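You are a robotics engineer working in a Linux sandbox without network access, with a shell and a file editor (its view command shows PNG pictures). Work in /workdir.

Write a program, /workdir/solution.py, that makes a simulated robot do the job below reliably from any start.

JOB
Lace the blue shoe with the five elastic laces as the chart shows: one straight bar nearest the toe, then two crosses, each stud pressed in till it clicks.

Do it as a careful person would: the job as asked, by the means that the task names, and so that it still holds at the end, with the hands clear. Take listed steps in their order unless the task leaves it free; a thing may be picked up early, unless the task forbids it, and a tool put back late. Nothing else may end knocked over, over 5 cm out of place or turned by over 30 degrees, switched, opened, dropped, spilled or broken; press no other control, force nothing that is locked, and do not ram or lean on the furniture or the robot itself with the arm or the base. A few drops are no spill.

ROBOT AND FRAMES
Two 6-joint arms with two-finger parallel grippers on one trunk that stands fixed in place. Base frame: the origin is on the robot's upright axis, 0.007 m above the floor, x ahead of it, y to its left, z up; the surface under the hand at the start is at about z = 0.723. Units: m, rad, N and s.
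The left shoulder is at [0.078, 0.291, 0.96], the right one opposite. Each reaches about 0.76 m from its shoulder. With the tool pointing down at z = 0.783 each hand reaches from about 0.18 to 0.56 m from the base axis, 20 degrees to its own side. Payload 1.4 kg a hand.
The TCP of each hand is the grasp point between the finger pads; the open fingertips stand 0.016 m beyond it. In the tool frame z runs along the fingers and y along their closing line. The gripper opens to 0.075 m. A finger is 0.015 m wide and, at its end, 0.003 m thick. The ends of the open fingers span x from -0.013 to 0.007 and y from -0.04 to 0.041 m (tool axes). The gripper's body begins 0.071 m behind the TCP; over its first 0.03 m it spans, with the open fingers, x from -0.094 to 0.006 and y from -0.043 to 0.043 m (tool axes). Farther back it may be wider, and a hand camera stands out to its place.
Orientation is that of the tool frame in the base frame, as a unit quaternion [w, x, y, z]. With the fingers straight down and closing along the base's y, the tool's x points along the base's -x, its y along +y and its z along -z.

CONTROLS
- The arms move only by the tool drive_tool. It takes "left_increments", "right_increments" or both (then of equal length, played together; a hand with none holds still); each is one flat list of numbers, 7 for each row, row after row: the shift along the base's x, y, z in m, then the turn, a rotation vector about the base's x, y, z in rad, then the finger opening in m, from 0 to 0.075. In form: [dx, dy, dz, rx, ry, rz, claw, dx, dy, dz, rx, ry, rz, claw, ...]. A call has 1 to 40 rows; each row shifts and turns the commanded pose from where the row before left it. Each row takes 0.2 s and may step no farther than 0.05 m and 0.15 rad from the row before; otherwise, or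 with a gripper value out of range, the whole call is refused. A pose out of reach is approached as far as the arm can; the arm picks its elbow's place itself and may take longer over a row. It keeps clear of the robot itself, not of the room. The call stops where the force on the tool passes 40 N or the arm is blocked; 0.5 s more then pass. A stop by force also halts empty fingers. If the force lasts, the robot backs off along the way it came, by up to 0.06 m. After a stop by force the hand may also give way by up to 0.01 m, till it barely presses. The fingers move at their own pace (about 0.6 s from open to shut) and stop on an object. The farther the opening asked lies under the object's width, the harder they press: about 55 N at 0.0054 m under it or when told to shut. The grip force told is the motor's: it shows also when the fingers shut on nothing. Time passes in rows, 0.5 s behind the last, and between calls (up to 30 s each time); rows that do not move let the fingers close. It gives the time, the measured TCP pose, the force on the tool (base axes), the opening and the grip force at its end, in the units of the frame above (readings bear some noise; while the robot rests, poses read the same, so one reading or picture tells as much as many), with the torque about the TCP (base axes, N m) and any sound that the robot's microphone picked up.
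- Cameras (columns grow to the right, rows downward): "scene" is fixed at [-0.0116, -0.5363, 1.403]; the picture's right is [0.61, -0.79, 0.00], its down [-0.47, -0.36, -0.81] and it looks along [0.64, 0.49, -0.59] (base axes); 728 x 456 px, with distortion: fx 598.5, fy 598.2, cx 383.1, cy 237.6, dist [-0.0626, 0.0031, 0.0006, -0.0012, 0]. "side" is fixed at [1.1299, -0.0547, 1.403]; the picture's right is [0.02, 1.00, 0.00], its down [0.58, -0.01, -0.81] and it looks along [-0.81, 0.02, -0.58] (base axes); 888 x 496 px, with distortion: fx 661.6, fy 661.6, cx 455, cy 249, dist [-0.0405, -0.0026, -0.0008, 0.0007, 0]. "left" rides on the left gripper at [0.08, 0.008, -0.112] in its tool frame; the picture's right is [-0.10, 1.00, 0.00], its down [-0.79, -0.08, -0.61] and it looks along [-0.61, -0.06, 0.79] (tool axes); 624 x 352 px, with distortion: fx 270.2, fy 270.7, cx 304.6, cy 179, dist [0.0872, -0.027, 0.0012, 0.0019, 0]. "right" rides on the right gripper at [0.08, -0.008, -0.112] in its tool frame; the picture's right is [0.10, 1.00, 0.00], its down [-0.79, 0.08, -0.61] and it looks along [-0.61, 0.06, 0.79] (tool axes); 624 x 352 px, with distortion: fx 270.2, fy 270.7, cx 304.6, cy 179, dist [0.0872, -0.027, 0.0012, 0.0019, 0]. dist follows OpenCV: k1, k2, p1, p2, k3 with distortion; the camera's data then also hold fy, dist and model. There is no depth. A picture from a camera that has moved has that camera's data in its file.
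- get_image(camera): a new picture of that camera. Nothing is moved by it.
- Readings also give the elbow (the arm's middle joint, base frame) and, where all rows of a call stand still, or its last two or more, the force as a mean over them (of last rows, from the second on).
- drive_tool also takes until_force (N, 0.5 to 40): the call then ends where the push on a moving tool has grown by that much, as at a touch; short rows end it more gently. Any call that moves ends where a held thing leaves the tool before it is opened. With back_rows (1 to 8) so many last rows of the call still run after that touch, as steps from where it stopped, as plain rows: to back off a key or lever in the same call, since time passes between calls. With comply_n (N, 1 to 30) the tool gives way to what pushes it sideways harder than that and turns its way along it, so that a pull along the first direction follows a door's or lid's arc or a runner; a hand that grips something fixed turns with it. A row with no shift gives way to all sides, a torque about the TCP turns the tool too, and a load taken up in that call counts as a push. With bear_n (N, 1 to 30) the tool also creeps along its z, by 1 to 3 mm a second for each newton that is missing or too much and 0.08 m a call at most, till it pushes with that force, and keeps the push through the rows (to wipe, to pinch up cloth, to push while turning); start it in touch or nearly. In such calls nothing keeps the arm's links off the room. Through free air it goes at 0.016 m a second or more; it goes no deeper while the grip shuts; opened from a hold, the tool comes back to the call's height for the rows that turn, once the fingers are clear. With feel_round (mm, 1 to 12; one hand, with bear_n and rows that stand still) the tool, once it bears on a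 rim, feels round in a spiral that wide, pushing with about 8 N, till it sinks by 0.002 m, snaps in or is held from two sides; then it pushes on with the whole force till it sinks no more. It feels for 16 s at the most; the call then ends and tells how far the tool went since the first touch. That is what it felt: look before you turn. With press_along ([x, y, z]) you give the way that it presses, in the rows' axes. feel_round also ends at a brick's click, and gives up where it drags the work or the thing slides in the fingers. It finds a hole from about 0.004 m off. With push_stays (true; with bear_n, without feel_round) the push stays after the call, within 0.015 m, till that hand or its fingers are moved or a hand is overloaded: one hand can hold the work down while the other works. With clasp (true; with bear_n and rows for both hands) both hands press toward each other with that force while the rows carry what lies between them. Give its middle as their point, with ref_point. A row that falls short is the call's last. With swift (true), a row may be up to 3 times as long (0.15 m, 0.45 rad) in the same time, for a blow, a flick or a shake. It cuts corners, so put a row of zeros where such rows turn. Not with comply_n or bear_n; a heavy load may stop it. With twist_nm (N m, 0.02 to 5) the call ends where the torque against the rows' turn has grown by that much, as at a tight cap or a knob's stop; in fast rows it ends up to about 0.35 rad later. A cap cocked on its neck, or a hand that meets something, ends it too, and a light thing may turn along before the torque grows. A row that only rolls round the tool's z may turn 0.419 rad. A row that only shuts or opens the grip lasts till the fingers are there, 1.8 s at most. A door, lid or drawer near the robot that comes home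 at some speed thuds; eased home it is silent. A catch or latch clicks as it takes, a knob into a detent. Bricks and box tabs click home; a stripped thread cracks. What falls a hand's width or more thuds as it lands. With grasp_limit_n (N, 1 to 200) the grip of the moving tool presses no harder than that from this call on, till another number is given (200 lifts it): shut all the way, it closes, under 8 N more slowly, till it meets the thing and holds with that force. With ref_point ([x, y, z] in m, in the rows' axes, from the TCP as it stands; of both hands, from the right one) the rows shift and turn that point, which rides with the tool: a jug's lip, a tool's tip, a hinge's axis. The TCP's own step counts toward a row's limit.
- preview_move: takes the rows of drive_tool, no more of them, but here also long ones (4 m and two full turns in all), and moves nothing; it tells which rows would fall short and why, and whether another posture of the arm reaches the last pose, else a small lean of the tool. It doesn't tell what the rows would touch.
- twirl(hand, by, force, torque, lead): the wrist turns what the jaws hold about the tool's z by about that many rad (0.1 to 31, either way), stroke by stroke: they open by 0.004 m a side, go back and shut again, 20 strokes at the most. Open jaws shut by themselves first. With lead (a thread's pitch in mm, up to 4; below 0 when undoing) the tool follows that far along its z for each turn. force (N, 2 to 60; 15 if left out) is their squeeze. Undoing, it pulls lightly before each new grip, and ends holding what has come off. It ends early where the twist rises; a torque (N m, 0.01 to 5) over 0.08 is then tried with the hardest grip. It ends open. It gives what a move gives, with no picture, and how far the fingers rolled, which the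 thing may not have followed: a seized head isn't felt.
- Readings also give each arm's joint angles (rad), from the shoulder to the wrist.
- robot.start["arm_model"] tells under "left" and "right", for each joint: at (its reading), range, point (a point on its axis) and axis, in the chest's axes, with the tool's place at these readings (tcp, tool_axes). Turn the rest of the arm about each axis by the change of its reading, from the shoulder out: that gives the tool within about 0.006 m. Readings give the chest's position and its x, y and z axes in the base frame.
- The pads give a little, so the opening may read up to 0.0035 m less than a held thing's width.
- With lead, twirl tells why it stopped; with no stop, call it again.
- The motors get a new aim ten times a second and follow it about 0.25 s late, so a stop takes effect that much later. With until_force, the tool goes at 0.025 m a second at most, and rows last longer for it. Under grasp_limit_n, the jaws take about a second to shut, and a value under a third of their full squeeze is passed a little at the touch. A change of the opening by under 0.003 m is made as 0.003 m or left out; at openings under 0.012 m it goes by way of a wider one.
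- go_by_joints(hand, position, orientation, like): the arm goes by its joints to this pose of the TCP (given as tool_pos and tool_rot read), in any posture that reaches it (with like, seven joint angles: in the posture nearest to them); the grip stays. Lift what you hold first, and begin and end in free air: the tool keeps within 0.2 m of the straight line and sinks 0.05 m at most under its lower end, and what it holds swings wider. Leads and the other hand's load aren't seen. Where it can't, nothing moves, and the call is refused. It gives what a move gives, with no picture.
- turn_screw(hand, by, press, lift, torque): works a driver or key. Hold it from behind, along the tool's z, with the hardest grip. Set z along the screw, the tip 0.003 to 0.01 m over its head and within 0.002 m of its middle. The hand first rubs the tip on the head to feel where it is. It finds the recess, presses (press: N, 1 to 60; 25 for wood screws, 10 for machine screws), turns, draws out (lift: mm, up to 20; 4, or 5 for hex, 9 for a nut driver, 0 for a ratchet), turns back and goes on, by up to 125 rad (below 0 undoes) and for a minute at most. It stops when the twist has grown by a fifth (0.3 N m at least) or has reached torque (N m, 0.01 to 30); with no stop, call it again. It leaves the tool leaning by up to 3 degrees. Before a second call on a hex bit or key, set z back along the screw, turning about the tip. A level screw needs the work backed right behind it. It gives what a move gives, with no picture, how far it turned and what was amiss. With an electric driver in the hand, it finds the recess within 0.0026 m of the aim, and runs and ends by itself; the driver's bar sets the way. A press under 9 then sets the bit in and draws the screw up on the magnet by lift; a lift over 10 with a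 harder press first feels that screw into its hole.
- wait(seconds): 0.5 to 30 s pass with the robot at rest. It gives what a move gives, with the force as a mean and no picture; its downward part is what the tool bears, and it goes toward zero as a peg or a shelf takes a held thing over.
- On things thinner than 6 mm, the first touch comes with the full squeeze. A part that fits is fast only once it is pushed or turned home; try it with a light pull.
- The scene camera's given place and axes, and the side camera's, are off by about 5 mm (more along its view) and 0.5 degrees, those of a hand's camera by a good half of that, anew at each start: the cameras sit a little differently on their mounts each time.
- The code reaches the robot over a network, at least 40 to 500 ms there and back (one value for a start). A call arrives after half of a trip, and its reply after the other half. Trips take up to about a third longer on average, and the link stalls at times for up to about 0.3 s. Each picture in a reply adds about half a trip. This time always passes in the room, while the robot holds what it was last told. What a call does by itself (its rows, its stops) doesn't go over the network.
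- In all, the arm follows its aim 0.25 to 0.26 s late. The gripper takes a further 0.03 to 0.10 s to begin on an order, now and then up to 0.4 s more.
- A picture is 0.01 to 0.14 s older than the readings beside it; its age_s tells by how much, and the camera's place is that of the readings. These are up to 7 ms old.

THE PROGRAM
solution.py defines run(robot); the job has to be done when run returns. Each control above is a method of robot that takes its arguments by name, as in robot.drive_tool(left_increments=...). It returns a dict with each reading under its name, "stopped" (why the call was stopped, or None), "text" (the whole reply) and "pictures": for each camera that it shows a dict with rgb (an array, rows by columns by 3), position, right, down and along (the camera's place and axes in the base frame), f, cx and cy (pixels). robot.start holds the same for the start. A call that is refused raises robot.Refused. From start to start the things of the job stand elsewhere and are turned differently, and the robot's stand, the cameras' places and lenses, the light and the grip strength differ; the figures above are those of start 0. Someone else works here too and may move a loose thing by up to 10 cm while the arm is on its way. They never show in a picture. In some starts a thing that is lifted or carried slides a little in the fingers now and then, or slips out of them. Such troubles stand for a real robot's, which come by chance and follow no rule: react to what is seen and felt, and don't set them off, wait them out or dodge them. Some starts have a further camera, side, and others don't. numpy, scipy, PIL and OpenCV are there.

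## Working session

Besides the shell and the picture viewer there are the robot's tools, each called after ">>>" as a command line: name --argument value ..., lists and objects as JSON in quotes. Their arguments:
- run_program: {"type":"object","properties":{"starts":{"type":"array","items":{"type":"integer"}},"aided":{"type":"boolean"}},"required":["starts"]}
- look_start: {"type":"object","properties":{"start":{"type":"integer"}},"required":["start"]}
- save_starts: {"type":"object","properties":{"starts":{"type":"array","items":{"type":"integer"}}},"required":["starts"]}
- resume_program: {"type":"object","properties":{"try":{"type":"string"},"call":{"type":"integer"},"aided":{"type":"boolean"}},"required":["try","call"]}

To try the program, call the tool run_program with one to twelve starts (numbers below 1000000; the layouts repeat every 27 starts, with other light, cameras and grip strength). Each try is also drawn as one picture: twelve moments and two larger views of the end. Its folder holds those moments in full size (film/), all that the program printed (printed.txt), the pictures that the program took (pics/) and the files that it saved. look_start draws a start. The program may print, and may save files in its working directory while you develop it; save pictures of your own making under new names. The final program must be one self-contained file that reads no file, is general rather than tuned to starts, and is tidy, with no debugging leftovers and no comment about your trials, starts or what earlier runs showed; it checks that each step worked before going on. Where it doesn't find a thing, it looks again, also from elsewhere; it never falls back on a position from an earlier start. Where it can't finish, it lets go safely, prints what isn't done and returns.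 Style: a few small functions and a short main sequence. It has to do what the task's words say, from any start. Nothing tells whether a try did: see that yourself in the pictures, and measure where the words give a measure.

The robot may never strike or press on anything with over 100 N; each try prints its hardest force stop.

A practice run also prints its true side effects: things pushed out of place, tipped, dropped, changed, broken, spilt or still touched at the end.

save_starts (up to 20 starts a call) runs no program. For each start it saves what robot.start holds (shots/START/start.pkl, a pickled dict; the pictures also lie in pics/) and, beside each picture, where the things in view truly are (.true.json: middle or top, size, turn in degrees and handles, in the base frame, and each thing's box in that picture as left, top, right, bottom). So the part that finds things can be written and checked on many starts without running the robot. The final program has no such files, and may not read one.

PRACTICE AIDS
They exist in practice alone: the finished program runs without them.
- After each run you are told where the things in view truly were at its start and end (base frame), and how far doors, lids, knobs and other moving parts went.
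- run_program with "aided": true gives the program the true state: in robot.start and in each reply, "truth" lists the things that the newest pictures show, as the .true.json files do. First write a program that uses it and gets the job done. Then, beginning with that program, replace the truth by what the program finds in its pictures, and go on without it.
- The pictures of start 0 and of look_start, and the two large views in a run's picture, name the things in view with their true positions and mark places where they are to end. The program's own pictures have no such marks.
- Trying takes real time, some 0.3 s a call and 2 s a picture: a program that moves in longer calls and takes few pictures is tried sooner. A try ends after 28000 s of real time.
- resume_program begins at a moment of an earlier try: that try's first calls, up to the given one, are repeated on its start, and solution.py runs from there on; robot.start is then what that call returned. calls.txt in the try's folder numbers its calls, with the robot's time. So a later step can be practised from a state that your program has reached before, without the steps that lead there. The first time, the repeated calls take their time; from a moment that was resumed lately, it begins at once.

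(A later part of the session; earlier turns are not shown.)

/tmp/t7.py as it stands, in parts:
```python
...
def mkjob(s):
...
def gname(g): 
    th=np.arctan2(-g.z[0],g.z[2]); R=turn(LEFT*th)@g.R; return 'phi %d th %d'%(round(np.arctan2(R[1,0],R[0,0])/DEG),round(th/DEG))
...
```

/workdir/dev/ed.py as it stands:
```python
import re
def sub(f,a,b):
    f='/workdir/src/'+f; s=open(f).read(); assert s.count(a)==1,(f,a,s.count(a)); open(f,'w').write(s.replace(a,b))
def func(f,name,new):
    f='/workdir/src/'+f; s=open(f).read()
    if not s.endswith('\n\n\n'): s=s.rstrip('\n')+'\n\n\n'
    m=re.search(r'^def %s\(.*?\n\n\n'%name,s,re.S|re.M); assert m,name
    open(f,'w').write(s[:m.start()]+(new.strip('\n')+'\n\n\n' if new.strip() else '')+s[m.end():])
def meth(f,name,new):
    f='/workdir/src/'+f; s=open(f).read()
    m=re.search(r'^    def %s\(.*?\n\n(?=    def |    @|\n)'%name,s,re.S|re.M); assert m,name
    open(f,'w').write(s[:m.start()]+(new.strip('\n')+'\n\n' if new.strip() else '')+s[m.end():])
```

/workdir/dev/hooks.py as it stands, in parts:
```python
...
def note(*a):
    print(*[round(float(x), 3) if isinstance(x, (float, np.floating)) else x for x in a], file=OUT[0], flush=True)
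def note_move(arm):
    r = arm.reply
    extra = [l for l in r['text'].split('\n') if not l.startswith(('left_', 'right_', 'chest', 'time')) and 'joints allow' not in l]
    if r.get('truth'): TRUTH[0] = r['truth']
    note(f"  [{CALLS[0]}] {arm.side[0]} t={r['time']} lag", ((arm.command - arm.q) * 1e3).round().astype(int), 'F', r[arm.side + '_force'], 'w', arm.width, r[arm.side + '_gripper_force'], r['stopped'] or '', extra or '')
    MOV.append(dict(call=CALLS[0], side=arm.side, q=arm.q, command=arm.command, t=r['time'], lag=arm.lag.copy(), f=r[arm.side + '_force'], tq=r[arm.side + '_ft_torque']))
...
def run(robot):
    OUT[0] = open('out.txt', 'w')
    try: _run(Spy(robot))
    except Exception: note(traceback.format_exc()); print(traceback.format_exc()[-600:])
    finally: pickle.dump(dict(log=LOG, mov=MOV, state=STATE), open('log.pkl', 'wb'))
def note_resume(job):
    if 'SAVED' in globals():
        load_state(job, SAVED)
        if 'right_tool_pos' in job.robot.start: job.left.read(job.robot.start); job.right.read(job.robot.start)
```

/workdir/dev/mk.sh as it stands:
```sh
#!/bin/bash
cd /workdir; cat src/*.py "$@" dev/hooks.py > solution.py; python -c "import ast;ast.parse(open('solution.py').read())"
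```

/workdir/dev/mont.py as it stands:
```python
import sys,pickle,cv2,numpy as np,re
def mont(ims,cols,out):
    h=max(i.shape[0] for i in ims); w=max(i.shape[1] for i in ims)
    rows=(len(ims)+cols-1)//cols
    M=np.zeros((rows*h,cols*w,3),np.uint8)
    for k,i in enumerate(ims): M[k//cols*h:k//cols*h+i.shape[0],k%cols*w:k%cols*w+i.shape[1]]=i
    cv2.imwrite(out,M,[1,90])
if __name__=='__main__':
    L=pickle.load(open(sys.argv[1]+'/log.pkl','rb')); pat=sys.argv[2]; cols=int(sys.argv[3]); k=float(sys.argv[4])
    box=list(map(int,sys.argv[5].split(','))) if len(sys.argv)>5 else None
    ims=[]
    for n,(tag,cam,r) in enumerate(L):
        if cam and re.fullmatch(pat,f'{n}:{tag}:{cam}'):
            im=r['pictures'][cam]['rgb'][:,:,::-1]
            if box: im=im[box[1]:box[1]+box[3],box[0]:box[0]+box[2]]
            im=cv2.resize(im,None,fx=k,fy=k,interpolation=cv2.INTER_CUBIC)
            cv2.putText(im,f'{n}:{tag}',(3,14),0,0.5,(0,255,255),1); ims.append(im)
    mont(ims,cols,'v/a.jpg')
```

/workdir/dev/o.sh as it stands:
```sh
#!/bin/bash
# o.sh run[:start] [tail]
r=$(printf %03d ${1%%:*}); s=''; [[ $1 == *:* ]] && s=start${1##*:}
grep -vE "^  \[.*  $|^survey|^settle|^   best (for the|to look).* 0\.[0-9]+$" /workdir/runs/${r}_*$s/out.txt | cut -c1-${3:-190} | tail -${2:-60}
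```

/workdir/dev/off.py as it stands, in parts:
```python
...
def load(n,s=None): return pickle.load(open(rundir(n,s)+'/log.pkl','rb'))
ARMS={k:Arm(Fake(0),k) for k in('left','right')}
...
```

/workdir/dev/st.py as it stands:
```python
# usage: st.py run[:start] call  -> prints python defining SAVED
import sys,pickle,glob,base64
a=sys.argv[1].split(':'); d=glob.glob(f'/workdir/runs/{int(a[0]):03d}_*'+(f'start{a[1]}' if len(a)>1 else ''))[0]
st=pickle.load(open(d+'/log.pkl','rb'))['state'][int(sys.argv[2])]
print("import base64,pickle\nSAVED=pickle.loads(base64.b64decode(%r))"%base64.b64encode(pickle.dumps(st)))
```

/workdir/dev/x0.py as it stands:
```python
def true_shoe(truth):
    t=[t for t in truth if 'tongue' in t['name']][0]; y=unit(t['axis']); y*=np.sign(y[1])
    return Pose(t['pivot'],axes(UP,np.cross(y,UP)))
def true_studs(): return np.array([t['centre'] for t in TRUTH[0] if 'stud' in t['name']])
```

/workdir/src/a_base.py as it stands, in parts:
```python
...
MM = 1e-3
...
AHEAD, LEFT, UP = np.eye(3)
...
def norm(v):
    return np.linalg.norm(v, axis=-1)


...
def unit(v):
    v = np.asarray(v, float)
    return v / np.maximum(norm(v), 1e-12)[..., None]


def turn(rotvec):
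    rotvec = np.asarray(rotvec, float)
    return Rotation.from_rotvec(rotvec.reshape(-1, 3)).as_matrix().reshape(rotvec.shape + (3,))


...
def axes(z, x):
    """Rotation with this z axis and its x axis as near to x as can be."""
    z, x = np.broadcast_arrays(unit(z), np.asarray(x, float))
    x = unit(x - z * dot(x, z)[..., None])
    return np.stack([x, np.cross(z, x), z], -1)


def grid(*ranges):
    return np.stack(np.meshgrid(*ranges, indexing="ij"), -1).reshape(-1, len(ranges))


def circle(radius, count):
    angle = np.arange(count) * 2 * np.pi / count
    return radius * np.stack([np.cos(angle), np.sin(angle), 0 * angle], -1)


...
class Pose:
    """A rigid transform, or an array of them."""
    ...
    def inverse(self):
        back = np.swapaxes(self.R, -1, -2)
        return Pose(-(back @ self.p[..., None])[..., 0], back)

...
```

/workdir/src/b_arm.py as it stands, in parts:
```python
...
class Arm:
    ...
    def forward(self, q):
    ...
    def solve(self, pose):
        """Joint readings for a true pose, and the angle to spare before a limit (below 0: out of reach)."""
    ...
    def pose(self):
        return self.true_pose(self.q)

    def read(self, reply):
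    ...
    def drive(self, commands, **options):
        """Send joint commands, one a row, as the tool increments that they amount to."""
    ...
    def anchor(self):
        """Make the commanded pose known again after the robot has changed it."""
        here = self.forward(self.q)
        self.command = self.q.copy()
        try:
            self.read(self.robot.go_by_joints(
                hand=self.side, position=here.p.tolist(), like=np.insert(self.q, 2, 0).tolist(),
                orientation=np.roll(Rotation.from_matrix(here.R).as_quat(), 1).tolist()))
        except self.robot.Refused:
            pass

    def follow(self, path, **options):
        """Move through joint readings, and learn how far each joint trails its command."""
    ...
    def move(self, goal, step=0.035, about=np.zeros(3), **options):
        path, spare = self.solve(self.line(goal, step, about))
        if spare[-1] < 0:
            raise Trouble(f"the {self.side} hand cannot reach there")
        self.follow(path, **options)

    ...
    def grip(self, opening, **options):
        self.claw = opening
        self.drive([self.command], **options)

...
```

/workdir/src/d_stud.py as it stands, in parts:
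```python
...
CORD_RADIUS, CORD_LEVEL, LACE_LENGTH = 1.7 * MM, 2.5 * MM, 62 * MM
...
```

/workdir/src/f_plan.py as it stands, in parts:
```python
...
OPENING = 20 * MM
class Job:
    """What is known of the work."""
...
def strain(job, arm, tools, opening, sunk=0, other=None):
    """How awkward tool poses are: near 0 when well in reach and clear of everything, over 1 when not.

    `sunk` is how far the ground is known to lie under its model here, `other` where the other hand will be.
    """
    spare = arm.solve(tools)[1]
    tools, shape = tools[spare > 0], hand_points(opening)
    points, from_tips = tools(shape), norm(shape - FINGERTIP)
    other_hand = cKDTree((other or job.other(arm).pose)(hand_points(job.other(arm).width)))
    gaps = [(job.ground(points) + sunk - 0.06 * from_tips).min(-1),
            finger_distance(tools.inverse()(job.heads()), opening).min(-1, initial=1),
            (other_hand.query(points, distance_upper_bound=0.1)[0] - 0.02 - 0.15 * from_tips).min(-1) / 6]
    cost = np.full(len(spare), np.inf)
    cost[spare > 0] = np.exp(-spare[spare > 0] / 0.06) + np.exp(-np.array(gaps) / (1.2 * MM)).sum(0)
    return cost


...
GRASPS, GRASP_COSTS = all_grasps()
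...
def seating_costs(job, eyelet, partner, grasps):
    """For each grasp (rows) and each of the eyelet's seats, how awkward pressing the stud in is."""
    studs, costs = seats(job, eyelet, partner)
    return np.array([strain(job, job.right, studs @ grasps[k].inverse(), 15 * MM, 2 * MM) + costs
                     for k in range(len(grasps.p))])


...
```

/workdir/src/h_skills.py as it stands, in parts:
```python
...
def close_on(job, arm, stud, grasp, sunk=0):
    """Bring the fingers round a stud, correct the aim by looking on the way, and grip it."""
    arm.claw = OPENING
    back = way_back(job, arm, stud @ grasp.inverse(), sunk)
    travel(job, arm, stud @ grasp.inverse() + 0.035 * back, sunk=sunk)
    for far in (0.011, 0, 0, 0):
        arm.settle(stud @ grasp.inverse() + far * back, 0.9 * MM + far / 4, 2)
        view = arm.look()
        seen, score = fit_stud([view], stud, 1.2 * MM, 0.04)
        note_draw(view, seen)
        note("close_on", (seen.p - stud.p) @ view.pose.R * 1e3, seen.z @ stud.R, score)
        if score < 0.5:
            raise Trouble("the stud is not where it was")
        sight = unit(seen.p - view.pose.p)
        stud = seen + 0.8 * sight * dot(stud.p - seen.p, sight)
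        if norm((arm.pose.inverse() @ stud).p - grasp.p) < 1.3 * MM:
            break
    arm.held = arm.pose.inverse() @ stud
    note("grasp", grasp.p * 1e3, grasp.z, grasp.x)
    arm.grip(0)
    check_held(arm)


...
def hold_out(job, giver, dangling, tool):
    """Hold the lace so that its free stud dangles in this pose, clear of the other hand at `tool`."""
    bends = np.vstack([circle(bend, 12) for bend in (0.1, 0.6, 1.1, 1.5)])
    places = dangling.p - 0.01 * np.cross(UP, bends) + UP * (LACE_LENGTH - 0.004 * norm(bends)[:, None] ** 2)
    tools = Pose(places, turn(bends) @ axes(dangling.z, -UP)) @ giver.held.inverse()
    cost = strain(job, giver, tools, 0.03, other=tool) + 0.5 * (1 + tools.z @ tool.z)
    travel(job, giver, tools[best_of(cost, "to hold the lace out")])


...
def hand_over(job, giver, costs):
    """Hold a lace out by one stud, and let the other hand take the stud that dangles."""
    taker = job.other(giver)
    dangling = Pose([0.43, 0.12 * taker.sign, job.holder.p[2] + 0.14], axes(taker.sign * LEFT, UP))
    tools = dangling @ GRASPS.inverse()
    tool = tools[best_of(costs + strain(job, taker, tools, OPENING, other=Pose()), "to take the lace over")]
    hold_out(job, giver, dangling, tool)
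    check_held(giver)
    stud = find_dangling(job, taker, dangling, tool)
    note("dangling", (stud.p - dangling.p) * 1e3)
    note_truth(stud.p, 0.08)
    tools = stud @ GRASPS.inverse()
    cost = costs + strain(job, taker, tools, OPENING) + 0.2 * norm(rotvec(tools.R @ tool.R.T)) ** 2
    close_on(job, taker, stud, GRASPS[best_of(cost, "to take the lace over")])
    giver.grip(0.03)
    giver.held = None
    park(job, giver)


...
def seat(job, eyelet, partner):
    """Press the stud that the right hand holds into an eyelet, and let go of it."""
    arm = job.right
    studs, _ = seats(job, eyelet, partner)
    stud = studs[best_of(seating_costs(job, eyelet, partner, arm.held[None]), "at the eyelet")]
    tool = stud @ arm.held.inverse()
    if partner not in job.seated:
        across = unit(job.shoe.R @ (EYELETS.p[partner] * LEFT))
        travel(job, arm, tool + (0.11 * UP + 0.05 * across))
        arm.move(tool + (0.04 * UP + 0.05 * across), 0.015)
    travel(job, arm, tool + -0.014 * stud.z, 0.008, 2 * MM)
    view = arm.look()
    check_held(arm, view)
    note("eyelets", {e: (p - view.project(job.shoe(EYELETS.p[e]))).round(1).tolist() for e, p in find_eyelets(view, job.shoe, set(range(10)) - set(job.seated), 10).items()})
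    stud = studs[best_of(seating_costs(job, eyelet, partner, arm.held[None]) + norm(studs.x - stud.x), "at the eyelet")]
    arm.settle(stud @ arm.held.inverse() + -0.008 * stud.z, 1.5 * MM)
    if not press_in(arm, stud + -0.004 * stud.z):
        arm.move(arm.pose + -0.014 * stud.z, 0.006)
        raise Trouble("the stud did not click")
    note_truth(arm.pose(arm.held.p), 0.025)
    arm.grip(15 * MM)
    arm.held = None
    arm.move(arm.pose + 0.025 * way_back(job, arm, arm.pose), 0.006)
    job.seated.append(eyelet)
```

```bash
cd /workdir && sed -i 's/print(traceback.format_exc()\[-600:\])/print(traceback.format_exc()[-150:])/' dev/hooks.py; dev/o.sh 21 50 330 | head -21
```

```text
   best at the holder 0.238
close_on [ 0.9   0.77 -0.31] [ 0.02 -0.    1.  ] 0.952
close_on [-0.14 -0.08  0.23] [ 0.06 -0.02  1.  ] 0.926
grasp [ 0.43  0.   15.19] [0.57 0.   0.82] [-0.82  0.    0.57]
held [ 0.24 -0.08 15.24] [ 0.48 -0.    0.88] 0.438 was [ 0.39 -0.06 14.76] [0.52 0.02 0.85]
   best to take the lace over 0.178
   best to hold the lace out 0.289
held [ 0.25 -0.14 15.37] [ 0.56 -0.02  0.83] 0.504 was [ 0.24 -0.   15.24] [ 0.48 -0.    0.88]
   best to look -0.949
spot 0.536
dangling [ -8.65   3.12 -21.13  -8.34   5.42 -17.23] [-0.11  0.98  0.15] [0.04 1.   0.09]
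dangling [ -8.39   1.57 -20.47]
   TRUE [0.422, 0.143, 0.944] yaw -179.0 tilt 11
   TRUE [0.422, 0.131, 0.891] yaw 0.0 tilt 96
   best to take the lace over 0.326
close_on [0.42 0.64 1.88] [0.02 0.02 1.  ] 0.949
close_on [-0.28  0.2   1.36] [0.02 0.01 1.  ] 0.936
grasp [ 1.31  0.   12.47] [-0.09  0.    1.  ] [-0.96 -0.26 -0.08]
held [ 1.18 -0.   12.42] [-0.13  0.    0.99] 0.372 was [ 1.13 -0.73 12.52] [-0.1  -0.02  0.99]
  [29] l t=159.8 lag [ -9 -40  -8   7 -20 -22] F [0.8, 1.1, 0.5] w 0.03 0.0  ["left hand out of reach, approached as far as the arm can: row 1 (row 1: the arm can't take that pose from this posture; short by 0.0 m and 0.052 rad)"]
Traceback (most recent call last):
```

```bash
cd /workdir && cat > /tmp/t8.py <<'E'
exec(open('/workdir/dev/off.py').read())
D=load(21)
for m in D['mov'][7:]:
    print(m['call'],m['side'],m['q'],(m['command']-m['q'])*1e3, ARMS[m['side']].forward(m['q']).p)
st=load(19)['state'][36]; print(st['shoe'][1]*1e3,st['holder'][1]*1e3); print({k:st[k][1]['offset']*1e3 for k in('left','right')})
print([t for t in load(19)['log'][-1]['truth'] if 'tongue' in t['name']], [t['pivot'] for e in load(19)['log'] for t in e['truth'] if 'tongue' in t['name']][:1])
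E
python /tmp/t8.py; cat dev/ba2.py | head -70
```

```text
12 left [0.44 1.01 1.23 0.33 1.64 0.05] [ 10.61 -45.83 -11.66  15.66  12.55 -15.49] [0.58 0.07 0.77]
13 left [0.43 0.95 1.1  0.52 1.64 0.05] [ 11.17 -48.11 -12.12  10.98  12.65 -15.9 ] [0.58 0.07 0.83]
14 left [0.44 0.56 1.56 0.44 1.65 0.05] [ 12.22 -35.57  18.71 -11.4   14.39  18.92] [0.51 0.1  0.88]
15 left [ 0.33  0.44  1.36  1.25  1.21 -1.18] [ -7.2  -38.4   -8.77   8.94 -20.51 -20.55] [0.42 0.15 0.96]
17 right [ 0.43  0.95  1.74 -1.34  0.41  0.22] [ 11.22  29.34 -23.03 -19.45 -13.08  16.51] [0.48 0.06 0.91]
19 right [ 0.5   0.83  2.06 -1.5   0.48  0.19] [ 12.93 -35.9   17.02 -12.44  25.59 -17.98] [0.41 0.06 0.9 ]
21 right [ 0.54  0.84  2.01 -1.38  0.5  -0.16] [ 12.3   27.03 -18.32  14.59  21.8  -22.05] [0.42 0.08 0.89]
22 right [ 0.58  0.86  1.95 -1.33  0.54 -0.17] [ 12.7   25.01 -19.41  17.74  26.66 -22.84] [0.42 0.11 0.89]
24 right [ 0.61  0.88  1.94 -1.36  0.6  -0.15] [ 11.74  32.21 -24.33 -26.73  22.99  20.41] [0.42 0.12 0.89]
25 right [ 0.61  0.88  1.94 -1.36  0.6  -0.15] [ 11.05  33.69 -23.76 -30.69  23.14  21.28] [0.42 0.12 0.89]
27 right [ 0.61  0.89  1.93 -1.38  0.6  -0.14] [ 11.05  21.77 -18.13  -9.01  20.53  10.43] [0.42 0.12 0.89]
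29 left [ 0.34  0.44  1.36  1.25  1.21 -1.18] [ -8.58 -40.18  -8.2    7.37 -20.32 -22.49] [0.42 0.15 0.96]
[ 447.09 -328.54  789.85] [621.55  43.84 753.11]
{'left': array([  0.  , -19.81,   1.32, -39.7 , -39.6 , -19.64]), 'right': array([  0.  ,  36.17,  23.65, -40.06,  23.51, -30.46])}
[] [[0.45, -0.324, 0.806]]
exec(open('dev/off.py').read())
from scipy.sparse import lil_matrix
D=np.load('dev/X1.npz'); X=D['X']; N=D['N']
def circ(c,n,r,k=24):
    F=frame(n,[1,0,0]); t=np.arange(k)*2*np.pi/k
    return c+r*(np.cos(t)[:,None]*F[:,0]+np.sin(t)[:,None]*F[:,1])
def moved(cam,d):
    import copy; c=copy.copy(cam); c.c=cam.c+d[:3]; c.R=rv(d[3:])@cam.R; return c
def peaks(cam,e,g,W=28):
    a=cam.proj(circ(X[e],N[e],0.0035,12)).round().astype(int)+100; b=cam.proj(circ(X[e],N[e],0.0058,12)).round().astype(int)+100
    cut=lambda u:g[u[1]-W:u[1]+W+1,u[0]-W:u[0]+W+1]
    d=np.array([cut(u)-cut(v) for u,v in zip(a,b)]); s=cv2.GaussianBlur(np.minimum(d,0.6).mean(0),(0,0),0.8)
    P=np.argwhere((s==cv2.dilate(s,np.ones((7,7))))&(s>0.3))
    return cam.proj(X[e])+P[:,::-1]-W
views=[]
for run in ['004_start7','005_start7','009_start7','009_start1','009_start16']:
    st=int(run.split('start')[1]); L=pickle.load(open(f'runs/{run}/log.pkl','rb')); M=pickle.load(open(f'runs/{run}/mov.pkl','rb')) if run>'005' else None
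    o,S=shoe(json.load(open(f'shots/{st}/pics/000_scene.true.json'))['things'])
    for tag,c,r in L:
        if not tag.startswith('view'): continue
        cam=Cam(r['pictures'][c]); cam.c=S.T@(cam.c-o); cam.R=S.T@cam.R
        g=np.pad(cv2.GaussianBlur(np.log(cam.rgb[...,0].astype(np.float32)+15),(0,0),0.5),100)
        vis=[e for e in range(10) if unit(cam.c-X[e])@N[e]>0.35]
        C=[(e,u) for e in vis for u in peaks(cam,e,g)]
        if len(C)<5: continue
        E=np.array([e for e,u in C]); U=np.array([u for e,u in C]); dl=U-cam.proj(X[E])
        k=np.exp(-((dl[:,None]-dl)**2).sum(2)/30).sum(1).argmax(); ok=np.linalg.norm(dl-dl[k],axis=1)<7
        if ok.sum()<6: continue
        d=least_squares(lambda d:np.r_[(moved(cam,d).proj(X[E])-U)[ok].ravel()/0.5,d[:3]/0.005,d[3:]/0.05],np.zeros(6),loss='soft_l1').x
        views.append(dict(cam=cam,d=d,run=run,tag=tag,st=st,o=o,S=S,m=M[r['mov']] if M else None,m0=M[r['mov']-1] if M else None))
print(len(views))
rad=0.0044; off=0.1; MIR=np.array([1,-1,1])
def unpack(x):
    X=x[:15].reshape(5,3); N=np.array([unit([a,b,1]) for a,b in x[15:25].reshape(5,2)])
    return np.r_[X*MIR,X],np.r_[N*MIR,N],x[25],x[26],x[27:].reshape(-1,6)
for it in range(3):
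    obs=[]
    for v in views:
        cam=moved(v['cam'],v['d']); im=cam.rgb[...,0].astype(float); o=[]
        for e in range(10):
            if unit(cam.c-X[e])@N[e]<0.55: continue
            u=cam.proj(circ(X[e],N[e],rad)); t=np.roll(u,-1,0)-np.roll(u,1,0); n=np.c_[t[:,1],-t[:,0]]; n/=np.linalg.norm(n,axis=1)[:,None]
            n*=np.sign(((u-u.mean(0))*n).sum(1))[:,None]
            s=np.arange(-1.6,1.61,0.05); P=u[:,None]+s[None,:,None]*n[:,None]
            g=np.gradient(map_coordinates(im,[P[...,1],P[...,0]],order=3),axis=1); k=g.argmin(1); ok=(k>2)&(k<len(s)-3)&(g.min(1)<-0.6)
            if ok.sum()>16: o.append(np.c_[e*24+np.arange(24),u+s[k][:,None]*n,n][ok])
        obs.append(np.vstack(o) if o else np.zeros((0,5)))
    def vres(C,off,v,d,o): return np.r_[(((moved(v['cam'],d).proj(C[o[:,0].astype(int)])-o[:,1:3])*o[:,3:]).sum(1)+off)/0.2,d[:3]/0.004,d[3:]/0.05]
    def res(x):
        X,N,rad,off,D=unpack(x); C=np.vstack([circ(X[e],N[e],rad) for e in range(10)])
        return np.concatenate([vres(C,off,v,d,o) for v,d,o in zip(views,D,obs)])
    x=np.r_[X[5:].ravel(),(N[5:,:2]/N[5:,2:]).ravel(),rad,off,np.ravel([v['d'] for v in views])]
    idx=np.concatenate([[i]*(len(o)+6) for i,o in enumerate(obs)])
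    for k in range(5):
        r=res(x); J=np.zeros((len(r),len(x)))
        for j in range(27): y=x.copy(); y[j]+=1e-6; J[:,j]=(res(y)-r)/1e-6
        for j in range(6): y=x.copy(); y[27+j::6]+=1e-6; J[np.arange(len(r)),27+6*idx+j]=(res(y)-r)/1e-6
        w=(1+r**2)**-0.5; x-=np.linalg.solve(J.T@(J*w[:,None]),J.T@(w*r))
    X,N,rad,off,D=unpack(x)
    for v,d,o in zip(views,D,obs): v['d']=d; v['n']=len(o)
    print(it,np.sqrt(np.mean(r**2))*0.2,rad,off)
print(np.c_[X*1e3,N,np.degrees(np.arccos(N[:,2]))][5:])
np.savez('dev/X2.npz',X=X,N=N)
for v in views: v['pic']=v['cam'].d; v['c']=v['cam'].c; v['R']=v['cam'].R; del v['cam']
pickle.dump(views,open('dev/views.pkl','wb'))
```

```bash
cd /workdir && tail -5 runs/021_start1/calls.txt; wc -l runs/021_start1/calls.txt; cat > /tmp/x.py <<'E'
def run(robot):
    job = Job(robot); note_resume(job)
    L, R = job.left, job.right
    L.command, R.command = CMD; L.claw = R.claw = 0
    L.read(robot.start); R.read(robot.start)
    def short(t): return [l for l in t.split('\n') if not l.startswith(('left_', 'right_', 'chest', 'time'))]
    for rows in ([0]*7, [0]*6+[0.03], [0,0,0.001,0,0,0,0], [0,0,0.001,0,0,0,0.03]*3):
        note('preview', rows, short(robot.preview_move(left_increments=rows)['text']))
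    def raw(rows):
        r = robot.drive_tool(left_increments=rows); L.read(r); note('raw', rows[:7], short(r['text']), L.q * 1e3)
    raw([0]*7)
    raw([0]*6+[0.03])
    raw([0]*6+[0.03])
    for d in ([0, 0.02, 0.02], [0.02, 0, -0.01], [-0.02, 0.01, 0.01]):
        g = L.pose + np.array(d); L.move(g); note('landed', (L.pose.p - g.p) * 1e3, (L.q - L.solve(g)[0]) * 1e3)
    q = L.q; L.anchor(); note('anchor', (L.q - q) * 1e3, short(L.reply['text']), L.reply['time'])
    for d in ([0, 0.02, 0.02], [0.02, 0, -0.01], [-0.02, 0.01, 0.01]):
        g = L.pose + np.array(d); L.move(g); note('landed', (L.pose.p - g.p) * 1e3, (L.q - L.solve(g)[0]) * 1e3)
E
python - >> /tmp/x.py <<'E'
import pickle
M=pickle.load(open('/workdir/runs/021_start1/log.pkl','rb'))['mov']
print('CMD=np.array(%r)'%[[m for m in M if m['side']==s and m['call']<29][-1]['command'].tolist() for s in('left','right')])
E
dev/mk.sh /tmp/st.py /tmp/x.py
```

```text
62 156.8 s get_image
63 158.1 s drive_tool
64 158.1 s get_image
65 159.8 s drive_tool
66 160.5 s go_by_joints
66 runs/021_start1/calls.txt
```

>>> resume_program --try "021_start1" --call 64

```text
start 1: the program ran to its end; ended at 167 s after 11 calls; force stops 0; side effects: elastic b is still touched; picture: runs/022_start1/film.png
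truly, at the start (base frame, m): orange elastic lace middle [0.642, 0.134, 0.744]; lace stud middle [0.613, 0.146, 0.744], turned -112.0 degrees; lace stud middle [0.671, 0.122, 0.744], turned 68.0 degrees; orange elastic lace middle [0.626, 0.095, 0.744]; lace stud middle [0.597, 0.107, 0.744], turned -112.0 degrees; lace stud middle [0.655, 0.083, 0.744], turned 68.0 degrees; orange elastic lace middle [0.61, 0.056, 0.744]; lace stud middle [0.582, 0.068, 0.744], turned -112.0 degrees; lace stud middle [0.639, 0.045, 0.744], turned 68.0 degrees; orange elastic lace middle [0.594, 0.017, 0.744]; lace stud middle [0.566, 0.029, 0.744], turned -112.0 degrees; lace stud middle [0.623, 0.006, 0.744], turned 68.0 degrees; orange elastic lace middle [0.579, -0.021, 0.744]; lace stud middle [0.55, -0.01, 0.744], turned -112.0 degrees; lace stud middle [0.607, -0.033, 0.744], turned 68.0 degrees; blue shoe tongue middle [0.504, -0.329, 0.828], turned to -6.5 degrees (shut -43.0, open 0.0)
truly, at the end (base frame, m): orange elastic lace middle [0.642, 0.134, 0.744]; lace stud middle [0.613, 0.146, 0.744], turned -112.0 degrees; lace stud middle [0.671, 0.122, 0.744], turned 68.0 degrees; orange elastic lace middle [0.626, 0.095, 0.744]; lace stud middle [0.597, 0.107, 0.744], turned -112.0 degrees; lace stud middle [0.655, 0.083, 0.744], turned 68.0 degrees; orange elastic lace middle [0.423, 0.14, 0.883]; lace stud middle [0.423, 0.142, 0.856], turned 172.0 degrees; lace stud middle [0.422, 0.132, 0.89], turned 1.0 degrees; orange elastic lace middle [0.594, 0.017, 0.744]; lace stud middle [0.566, 0.029, 0.744], turned -112.0 degrees; lace stud middle [0.623, 0.006, 0.744], turned 68.0 degrees; orange elastic lace middle [0.579, -0.021, 0.744]; lace stud middle [0.55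, -0.01, 0.744], turned -112.0 degrees; lace stud middle [0.607, -0.033, 0.744], turned 68.0 degrees; lace holder middle [0.61, 0.056, 0.734], turned -112.0 degrees
truly, parts that move: blue shoe tongue turns from -43 (shut) to 0 (open) degrees: -6.5 at the start, -6.5 to -6.5 on the way, -6.5 at the end
e "solution.py", line 272, in move
    raise Trouble(f"the {self.side} hand cannot reach there")
<run_path>.Trouble: the left hand cannot reach there
```

```bash
cd /workdir && cut -c1-330 runs/022_start1/out.txt
```

```text
preview [0, 0, 0, 0, 0, 0, 0] ['every row is in reach']
preview [0, 0, 0, 0, 0, 0, 0.03] ['every row is in reach']
preview [0, 0, 0.001, 0, 0, 0, 0] ['every row is in reach']
preview [0, 0, 0.001, 0, 0, 0, 0.03, 0, 0, 0.001, 0, 0, 0, 0.03, 0, 0, 0.001, 0, 0, 0, 0.03] ['every row is in reach']
raw [0, 0, 0, 0, 0, 0, 0] ["left joints allow a turn about the tool's z of: [0.698, -3.316]"] [  333.95   440.92  1356.34  1249.1   1210.25 -1183.73]
raw [0, 0, 0, 0, 0, 0, 0.03] ["left hand out of reach, approached as far as the arm can: row 1 (row 1: the arm can't take that pose from this posture; short by 0.0 m and 0.052 rad)", "left joints allow a turn about the tool's z of: [0.873, -3.316]"] [  335.28   442.42  1356.3   1249.4   1210.08 -1181.66]
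raw [0, 0, 0, 0, 0, 0, 0.03] ["left joints allow a turn about the tool's z of: [0.873, -3.316]"] [  335.28   442.42  1356.3   1249.4   1210.08 -1181.66]
  [8] l t=163.2 lag [-16 -49  63 -53 -26 -34] F [-5.6, 0.0, -4.6] w 0.0 44.6  
landed [ 0.16 -1.58 14.12] [  6.97  17.78 -83.02  67.81   8.52  14.71]
  [9] l t=164.8 lag [-14 -44  84 -67 -22 -33] F [-11.0, 2.0, -4.8] w 0.0 44.4  
landed [ 1.63 -1.45 -4.01] [  2.74  73.3  -99.86  78.29   1.99  11.33]
  [10] l t=166.4 lag [-17 -86  95 -50 -23 -35] F [9.1, -3.5, 3.2] w 0.0 43.5  
landed [ 6.94 -4.08  0.29] [  5.1   48.56 -75.01  32.45   0.72  11.06]
anchor [-0.38  1.88 -2.59 -0.57 -4.23 -2.42] [] 167.2
Traceback (most recent call last):
  File "solution.py", line 1208, in run
    try: _run(Spy(robot))
         ~~~~^^^^^^^^^^^^
  File "solution.py", line 1159, in run
    g = L.pose + np.array(d); L.move(g); note('landed', (L.pose.p - g.p) * 1e3, (L.q - L.solve(g)[0]) * 1e3)
                              ~~~~~~^^^
  File "solution.py", line 272, in move
    raise Trouble(f"the {self.side} hand cannot reach there")
<run_path>.Trouble: the left hand cannot reach there
```

```bash
cd /workdir && tail -1 /tmp/x.py > /tmp/cmd.py; cat > /tmp/x.py <<'E'
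def run(robot):
    job = Job(robot); note_resume(job)
    L, R = job.left, job.right
    L.command, R.command = CMD; L.claw = R.claw = 0
    L.read(robot.start); R.read(robot.start)
    def short(t): return [l for l in t.split('\n') if not l.startswith(('left_', 'right_', 'chest', 'time'))]
    def raw(rows):
        r = robot.drive_tool(left_increments=rows); L.read(r); note('raw', rows[:7], short(r['text']), L.q * 1e3)
    raw([0]*6+[0.03]); L.claw = 0.03
    raw([0,0,-0.0002,0,0,0,0.03])
    def moves(A):
      for d in ([0, 0.02, -0.01], [0.02, 0, 0.01], [-0.02, 0.01, -0.01]):
        lag = A.lag.copy(); g = A.pose + np.array(d) * [1, -A.sign, 1]; A.move(g); note('landed', (A.pose.p - g.p) * 1e3, (A.q - A.solve(g)[0]) * 1e3); A.lag = lag
    moves(L)
    q = L.q; L.anchor(); note('anchor', (L.q - q) * 1e3, short(L.reply['text']), L.reply['time'])
    moves(L)
    moves(R)
    try: R.grip(0.02)
    except Trouble: pass
    moves(R)
    R.grip(0)
    moves(R)
E
dev/mk.sh /tmp/st.py /tmp/cmd.py /tmp/x.py
```

```text
(no output)
```

>>> resume_program --try "021_start1" --call 64

```text
start 1: the program ran to its end; ended at 183 s after 17 calls; force stops 0; side effects: none; picture: runs/023_start1/film.png
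truly, at the start (base frame, m): orange elastic lace middle [0.642, 0.134, 0.744]; lace stud middle [0.613, 0.146, 0.744], turned -112.0 degrees; lace stud middle [0.671, 0.122, 0.744], turned 68.0 degrees; orange elastic lace middle [0.626, 0.095, 0.744]; lace stud middle [0.597, 0.107, 0.744], turned -112.0 degrees; lace stud middle [0.655, 0.083, 0.744], turned 68.0 degrees; orange elastic lace middle [0.61, 0.056, 0.744]; lace stud middle [0.582, 0.068, 0.744], turned -112.0 degrees; lace stud middle [0.639, 0.045, 0.744], turned 68.0 degrees; orange elastic lace middle [0.594, 0.017, 0.744]; lace stud middle [0.566, 0.029, 0.744], turned -112.0 degrees; lace stud middle [0.623, 0.006, 0.744], turned 68.0 degrees; orange elastic lace middle [0.579, -0.021, 0.744]; lace stud middle [0.55, -0.01, 0.744], turned -112.0 degrees; lace stud middle [0.607, -0.033, 0.744], turned 68.0 degrees; blue shoe tongue middle [0.504, -0.329, 0.828], turned to -6.5 degrees (shut -43.0, open 0.0)
truly, at the end (base frame, m): orange elastic lace middle [0.642, 0.134, 0.744]; lace stud middle [0.613, 0.146, 0.744], turned -112.0 degrees; lace stud middle [0.671, 0.122, 0.744], turned 68.0 degrees; orange elastic lace middle [0.626, 0.095, 0.744]; lace stud middle [0.597, 0.107, 0.744], turned -112.0 degrees; lace stud middle [0.655, 0.083, 0.744], turned 68.0 degrees; orange elastic lace middle [0.408, 0.06, 0.73]; lace stud middle [0.404, 0.086, 0.733], turned 66.0 degrees; lace stud middle [0.426, 0.05, 0.733], turned -132.0 degrees; orange elastic lace middle [0.594, 0.017, 0.744]; lace stud middle [0.566, 0.029, 0.744], turned -112.0 degrees; lace stud middle [0.623, 0.006, 0.744], turned 68.0 degrees; orange elastic lace middle [0.579, -0.021, 0.744]; lace stud middle [0.55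, -0.01, 0.744], turned -112.0 degrees; lace stud middle [0.607, -0.033, 0.744], turned 68.0 degrees; lace holder middle [0.61, 0.056, 0.734], turned -112.0 degrees
truly, parts that move: blue shoe tongue turns from -43 (shut) to 0 (open) degrees: -6.5 at the start, -6.5 to -6.5 on the way, -6.5 at the end
 "solution.py", line 272, in move
    raise Trouble(f"the {self.side} hand cannot reach there")
<run_path>.Trouble: the right hand cannot reach there
```

```bash
cd /workdir && cut -c1-250 runs/023_start1/out.txt
```

```text
raw [0, 0, 0, 0, 0, 0, 0.03] ["left hand out of reach, approached as far as the arm can: row 1 (row 1: the arm can't take that pose from this posture; short by 0.0 m and 0.052 rad)", "left joints allow a turn about the tool's z of: [0.873, -3.316]"] 
raw [0, 0, -0.0002, 0, 0, 0, 0.03] ["left joints allow a turn about the tool's z of: [0.873, -3.316]"] [  334.4    444.57  1280.61  1304.51  1210.08 -1181.75]
  [3] l t=162.0 lag [-16 -54  90 -60 -27 -37] F [0.2, -1.2, 1.5] w 0.03 0.0  
landed [ 3.98 -2.63  9.19] [  7.08  22.69 -69.55  43.1    9.72  17.61]
  [4] l t=163.6 lag [-16 -39  82 -62 -20 -34] F [-9.6, 1.1, -5.2] w 0.03 0.1  
landed [ 1.38 -3.23 -1.92] [   6.84   68.39 -102.3    76.6     2.16   15.03]
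  [5] l t=165.2 lag [-15 -88 103 -85 -19 -30] F [8.8, -2.3, 3.0] w 0.03 0.1  
landed [ 0.67 -2.54 -0.8 ] [  5.75  56.38 -82.8   67.61   1.12  10.69]
anchor [ 0.65  2.27 -3.66  0.22 -4.47 -2.24] [] 166.0
  [7] l t=167.6 lag [ -9 -30  12 -10 -17 -19] F [9.2, -3.8, 3.4] w 0.03 0.1  
landed [-0.23 -0.14 -1.59] [ 0.34 -1.16  8.13 -6.65 -0.29  0.09]
  [8] l t=169.2 lag [-12  17  -8   3 -17 -17] F [-11.1, 1.4, -5.2] w 0.03 0.0  
landed [ 5.36 -2.21 -1.75] [  2.44  11.87 -12.29 -12.38   0.23  -1.88]
  [9] l t=170.8 lag [-10 -34  17 -14 -18 -17] F [9.2, -2.6, 2.7] w 0.03 0.0  
landed [ 0.11 -0.44 -1.85] [ 1.28  2.73  3.15 -3.46  0.49 -1.89]
  [10] r t=172.4 lag [ -8  25  11 -17 -17  14] F [1.0, 1.5, 3.6] w 0.01 57.7  
landed [-0.99 -0.78 -1.19] [-0.2  -1.46  5.52  2.    1.28  4.3 ]
  [11] r t=174.0 lag [ -8 -28 -21  10 -14  19] F [-2.1, 0.4, -4.1] w 0.01 57.8  
landed [-0.88 -0.34 -2.16] [ 0.18  2.33  2.2   1.98 -0.88 -0.15]
  [12] r t=175.6 lag [ 11 -29  10 -19  17  13] F [5.1, 2.9, -0.1] w 0.01 57.9  
landed [-2.56 -0.55 -3.73] [ 1.41  2.75  6.46  3.54 -0.19  6.02]
  [13] r t=177.0 lag [ 13 -30  11 -19  19  14] F [-0.2, -0.1, -1.0] w 0.02 0.0  ['heard: thud']
  [14] r t=178.6 lag [ -8  25  12 -18 -15  17] F [-0.1, 2.1, 3.0] w 0.02 0.1  
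landed [-1.76 -1.1  -5.35] [-0.41 -1.35  4.76 29.32 -0.47  2.21]
  [15] r t=180.1 lag [ -9 -36 -16  19 -14  13] F [-1.1, -0.5, -3.9] w 0.02 0.1  
landed [-0.75  0.23 -3.11] [ 0.72 10.64 -3.18 -7.5  -1.    5.61]
  [16] r t=181.7 lag [ 11  24   8 -11  17  13] F [1.5, 0.0, 3.0] w 0.02 0.1  
landed [-3.13 -1.13 -5.03] [ 0.94 -0.67  9.22 19.98 -0.17  0.13]
  [17] r t=182.7 lag [ 11  20   8 -10  17  10] F [-0.5, -1.5, 3.2] w 0.0 44.0  
Traceback (most recent call last):
  File "solution.py", line 1212, in run
    try: _run(Spy(robot))
         ~~~~^^^^^^^^^^^^
  File "solution.py", line 1164, in run
    moves(R)
    ~~~~~^^^
  File "solution.py", line 1155, in moves
    lag = A.lag.copy(); g = A.pose + np.array(d) * [1, -A.sign, 1]; A.move(g); note('landed', (A.pose.p - g.p) * 1e3, (A.q - A.solve(g)[0]) * 1e3); A.lag = lag
                                                                    ~~~~~~^^^
  File "solution.py", line 272, in move
    raise Trouble(f"the {self.side} hand cannot reach there")
<run_path>.Trouble: the right hand cannot reach there
```

```bash
cd /workdir && cat > /tmp/t9.py <<'E'
__name__='x'; exec(open('/tmp/t7.py').read())
job=mkjob(6); job.left.width=job.right.width=0.01
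job.left.q=job.left.solve(Pose([0.3,0.3,0.95],axes([0.4,0,-1],-AHEAD)))[0]
held=Pose([0,0,0.016],axes([0.55,0,0.83],-AHEAD)); C=[]
print(job.holder.p)
for e,p,seated in ((0,5,[]),(5,0,[]),(2,6,[0,5]),(7,1,[0,5,2,6]),(4,8,[0,1,2,5,6,7]),(9,3,[0,1,2,4,5,6,7,8])):
    job.seated=seated; C.append(seating_costs(job,e,p,GRASPS).min(1)+GRASP_COSTS)
res=[]
for a,x,y,z in grid([0,0.2,0.4,0.6],[0.36,0.41,0.46],[0.06,0.12,0.18],[0.12,0.15]):
    out=[];tot=0
    giver,taker=job.left,job.right
    peg = unit(a * AHEAD + taker.sign * LEFT)
    dangling = Pose([x,y,z+job.holder.p[2]], axes(peg, UP))
    tools = dangling @ GRASPS.inverse(); S=strain(job, taker, tools, OPENING, other=Pose())+np.exp(-taker.solve(tools)[1]/0.15)
    for costs in C:
        c=costs + S; k=c.argmin(); tool=tools[k]
        bends = np.vstack([circle(bend, 24) for bend in (0.1, 0.6, 1.1, 1.5)]) @ axes(UP, peg).T
        U = Pose(dangling.p - 0.01 * np.cross(UP, bends) + UP * (LACE_LENGTH - 0.004 * norm(bends)[:, None] ** 2), turn(bends) @ axes(peg, -UP)); uppers=U@ held.inverse()
        cost = strain(job, giver, uppers, 0.03, other=tool) + 0.5 * (1 + uppers.z @ tool.z)+np.exp(-giver.solve(uppers)[1]/0.15); j=cost.argmin()
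        out.append(f"{gname(GRASPS[k])[4:]} {c[k]:.2f} {taker.solve(tool)[1]:.2f} b{j} {giver.solve(uppers[j])[1]:.2f}"); tot+=c[k]+cost[j]
    res.append((tot,a,x,y,z,' | '.join(out)))
for r in sorted(res)[:8]: print(np.round(r[:5],2),r[5])
E
python /tmp/t9.py
```

```text
[0.59 0.04 0.76]
[3.96 0.2  0.46 0.18 0.15] 90 th -5 0.22 0.45 b79 0.55 | -135 th 5 0.20 0.51 b79 0.55 | 150 th -5 0.16 0.37 b79 0.55 | -90 th 0 0.33 0.31 b79 0.55 | 135 th 0 0.29 0.39 b79 0.55 | -90 th -5 0.42 0.33 b79 0.55
[4.35 0.   0.46 0.18 0.15] 90 th -15 0.26 0.43 b79 0.59 | -105 th 10 0.23 0.44 b79 0.59 | 90 th -15 0.25 0.43 b79 0.59 | -90 th 5 0.30 0.34 b79 0.59 | 90 th -15 0.35 0.43 b79 0.59 | -90 th 0 0.50 0.29 b79 0.59
[4.37 0.4  0.46 0.18 0.15] 135 th 5 0.20 0.49 b79 0.48 | -135 th 10 0.19 0.60 b79 0.48 | 150 th 5 0.12 0.51 b79 0.48 | -105 th 10 0.33 0.39 b79 0.48 | 135 th 5 0.23 0.49 b79 0.48 | -90 th -5 0.46 0.29 b79 0.48
[4.41 0.   0.41 0.18 0.15] 90 th -10 0.26 0.38 b79 0.59 | -120 th 10 0.22 0.46 b78 0.29 | 150 th -5 0.20 0.32 b79 0.59 | -105 th 10 0.38 0.33 b79 0.59 | 90 th -10 0.37 0.38 b79 0.59 | -90 th -5 0.50 0.26 b79 0.59
[4.42 0.   0.46 0.18 0.12] 90 th -15 0.27 0.41 b79 0.59 | -120 th 15 0.23 0.50 b78 0.32 | 150 th -5 0.25 0.27 b79 0.59 | -90 th 0 0.35 0.29 b79 0.59 | 90 th -15 0.36 0.41 b79 0.59 | -90 th 0 0.50 0.29 b79 0.59
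[4.53 0.4  0.41 0.18 0.15] 135 th 5 0.20 0.49 b79 0.51 | -150 th 10 0.20 0.61 b79 0.51 | 150 th 5 0.12 0.53 b79 0.51 | -105 th 25 0.36 0.48 b79 0.51 | 135 th 5 0.23 0.49 b79 0.51 | -75 th -5 0.54 0.20 b79 0.51
[4.53 0.4  0.46 0.18 0.12] 135 th 5 0.20 0.49 b79 0.48 | -150 th 10 0.20 0.61 b79 0.48 | 150 th 5 0.12 0.51 b79 0.48 | -105 th 25 0.36 0.47 b79 0.48 | 135 th 5 0.23 0.49 b79 0.48 | -75 th -5 0.50 0.22 b79 0.48
[4.58 0.2  0.46 0.18 0.12] 90 th -5 0.24 0.40 b79 0.55 | -135 th 10 0.20 0.54 b79 0.55 | 150 th 0 0.16 0.41 b79 0.55 | -105 th 25 0.38 0.43 b79 0.55 | 135 th 0 0.29 0.39 b79 0.55 | -90 th -5 0.49 0.27 b79 0.55
```

```bash
cd /workdir && python - <<'E'
exec(open('dev/ed.py').read())
sub('h_skills.py','Pose([0.43, 0.12 * taker.sign, job.holder.p[2] + 0.14], axes(taker.sign * LEFT, UP))','Pose([0.45, 0.2 * taker.sign, job.holder.p[2] + 0.155], axes([0.25, taker.sign, 0], UP))')
sub('h_skills.py','circle(bend, 12)','circle(bend, 24)')
sub('f_plan.py','spare[spare > 0] / 0.06','spare[spare > 0] / 0.1')
meth('b_arm.py','grip','''
    def grip(self, **options):
        self.claw = 0
        self.drive([self.command], **options)

    def release(self, opening):
        """Open the fingers, which may make the robot shift the commanded pose."""
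        self.claw, self.held = opening, None
        self.read(self.robot.drive_tool(**{self.side + "_increments": [0] * 6 + [opening]}))
        note_move(self)
        self.anchor()
''')
sub('h_skills.py','arm.grip(0)','arm.grip()')
sub('h_skills.py','''    giver.grip(0.03)
    giver.held = None
''','''    giver.release(0.03)
''')
sub('h_skills.py','''    arm.grip(15 * MM)
    arm.held = None
''','''    arm.release(15 * MM)
''')
sub('b_arm.py','''        except self.robot.Refused:
            pass
''','''        except self.robot.Refused:
            note("ANCHOR REFUSED", sys.exc_info()[1])
            pass
''')
E
dev/mk.sh /tmp/st.py
```

```text
(no output)
```

>>> resume_program --try "019_start1" --call 36 --aided true

```text
start 1: the program ran to its end; ended at 269 s after 78 calls; force stops 0; side effects: elastic a is still touched; elastic is still touched; picture: runs/024_start1/film.png
truly, at the start (base frame, m): orange elastic lace middle [0.642, 0.134, 0.744]; lace stud middle [0.613, 0.146, 0.744], turned -112.0 degrees; lace stud middle [0.671, 0.122, 0.744], turned 68.0 degrees; orange elastic lace middle [0.626, 0.095, 0.744]; lace stud middle [0.597, 0.107, 0.744], turned -112.0 degrees; lace stud middle [0.655, 0.083, 0.744], turned 68.0 degrees; orange elastic lace middle [0.61, 0.056, 0.744]; lace stud middle [0.582, 0.068, 0.744], turned -112.0 degrees; lace stud middle [0.639, 0.045, 0.744], turned 68.0 degrees; orange elastic lace middle [0.594, 0.017, 0.744]; lace stud middle [0.566, 0.029, 0.744], turned -112.0 degrees; lace stud middle [0.623, 0.006, 0.744], turned 68.0 degrees; orange elastic lace middle [0.579, -0.021, 0.744]; lace stud middle [0.55, -0.01, 0.744], turned -112.0 degrees; lace stud middle [0.607,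 -0.033, 0.744], turned 68.0 degrees; blue shoe tongue middle [0.504, -0.329, 0.828], turned to -6.5 degrees (shut -43.0, open 0.0)
truly, at the end (base frame, m): orange elastic lace middle [0.642, 0.134, 0.744]; lace stud middle [0.613, 0.146, 0.744], turned -112.0 degrees; lace stud middle [0.671, 0.122, 0.744], turned 68.0 degrees; orange elastic lace middle [0.626, 0.095, 0.744]; lace stud middle [0.597, 0.107, 0.744], turned -112.0 degrees; lace stud middle [0.655, 0.083, 0.744], turned 68.0 degrees; orange elastic lace middle [0.46, -0.321, 0.828]; lace stud middle [0.459, -0.297, 0.841], turned -168.0 degrees; lace stud middle [0.46, -0.348, 0.822], turned -8.0 degrees; orange elastic lace middle [0.594, 0.017, 0.744]; lace stud middle [0.566, 0.029, 0.744], turned -112.0 degrees; lace stud middle [0.623, 0.006, 0.744], turned 68.0 degrees; orange elastic lace middle [0.579, -0.021, 0.744]; lace stud middle [0.55, -0.01, 0.744], turned -112.0 degrees; lace stud middle [0.607, -0.033, 0.744], turned 68.0 degrees; blue shoe tongue middle [0.51, -0.33, 0.828], turned to -6.5 degrees (shut -43.0, open 0.0)
truly, parts that move: blue shoe tongue turns from -43 (shut) to 0 (open) degrees: -6.5 at the start, -6.5 to -6.5 on the way, -6.5 at the end
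~^^^^^^^^^^^^^^^^^^^^
  File "solution.py", line 1105, in seat
    raise Trouble("the stud did not click")
<run_path>.Trouble: the stud did not click
```

```bash
cd /workdir && sed -i 's/^grep -vE "/grep -vE "^    [^ ]|^  File|^Traceback|^     |/' dev/o.sh; dev/o.sh 24 90 250
```

```text
   best at the holder 0.239
close_on [1.08 0.74 0.11] [ 0.03 -0.02  1.  ] 0.962
close_on [ 0.   -0.37  0.58] [0.09 0.01 1.  ] 0.948
grasp [ 0.43  0.   15.19] [0.57 0.   0.82] [-0.82  0.    0.57]
held [ 0.85 -0.1  15.64] [0.45 0.   0.89] 0.45 was [ 1.25 -0.27 15.19] [ 0.49 -0.    0.87]
   best to take the lace over 0.163
   best to hold the lace out 0.373
held [ 1.23 -0.01 15.51] [0.55 0.01 0.84] 0.503 was [ 0.85 -0.   15.64] [0.45 0.   0.89]
   best to look -1.218
   best to look -1.087
spot 0.535
dangling [-10.28   2.59 -20.8   -9.64  -1.24 -18.75] [0.05 0.99 0.1 ] [0.13 0.98 0.13]
dangling [-10.05  -1.98 -20.97]
   TRUE [0.438, 0.222, 0.96] yaw 179.0 tilt 18
   TRUE [0.44, 0.211, 0.907] yaw -5.0 tilt 96
   best to take the lace over 0.276
close_on [-0.94 -0.92  1.69] [0.02 0.02 1.  ] 0.854
close_on [ 0.69 -0.59  1.72] [0.03 0.03 1.  ] 0.91
grasp [ 1.  0. 12.] [0. 0. 1.] [-0.97  0.26  0.  ]
held [ 1.95  0.03 12.46] [-0.08  0.01  1.  ] 0.407 was [ 2.06  0.44 12.21] [-0.04 -0.02  1.  ]
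STATE 31
   best at the eyelet 0.206
held [ 2.03 -0.08 12.14] [ 0.28 -0.01  0.96] 0.488 was [ 1.95  0.   12.46] [-0.08  0.    1.  ]
eyelets {3: [1.5, 1.3], 4: [1.2, 1.2], 1: [2.4, 0.9], 2: [1.9, 1.2]}
   best at the eyelet 0.436
pressed [-0.93 -4.52  1.2 ]
  [42] r t=195.4 lag [  6 103  17 -37 -38 -30] F [-15.5, 1.7, 23.0] w 0.01 58.2  ['heard: snap']
pressed [-1.59 -3.08  3.46]
   TRUE [0.456, -0.347, 0.822] yaw -7.0 tilt 29
STATE 46
spot 0.626
find_stud [([-0.7, -0.4, -0.7], 1.04), ([-0.7, -0.4, -0.7], 1.04), ([-0.6, -0.4, -0.7], 0.96), ([-0.1, -0.9, 0.4], 0.67), ([1.0, -0.2, -0.2], 0.65)]
loose [-7.07 36.61  9.52] [-0.64 -0.41 -0.65] [ 0.28 -0.91  0.3 ] 1.042
   TRUE [0.446, -0.288, 0.814] yaw -180.0 tilt 48
   best to pick up the stud 0.463
close_on [-0.48 -0.26 -0.17] [-0.01 -0.02  1.  ] 1.09
close_on [-0.03  0.02 -0.87] [ 0.02 -0.02  1.  ] 1.101
close_on [ 0.4  -0.32 -0.72] [-0.11 -0.06  0.99] 1.053
close_on [-0.26 -0.22 -0.47] [-0.03 -0.01  1.  ] 1.093
grasp [ 1.11  0.   16.16] [0.57 0.   0.82] [-0.21 -0.97  0.15]
held [-0.46  0.07 15.81] [0.65 0.01 0.76] 0.55 was [-0.74  0.25 15.45] [0.57 0.03 0.82]
STATE 66
   best at the eyelet 0.485
held [-0.65  0.09 15.17] [0.68 0.   0.74] 0.538 was [-0.46  0.   15.81] [0.65 0.   0.76]
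eyelets {}
   best at the eyelet 0.865
pressed [-2.02  8.49  2.85]
pressed [-3.88  7.62  3.5 ]
pressed [-7.03  6.89  3.81]
<run_path>.Trouble: the stud did not click
```

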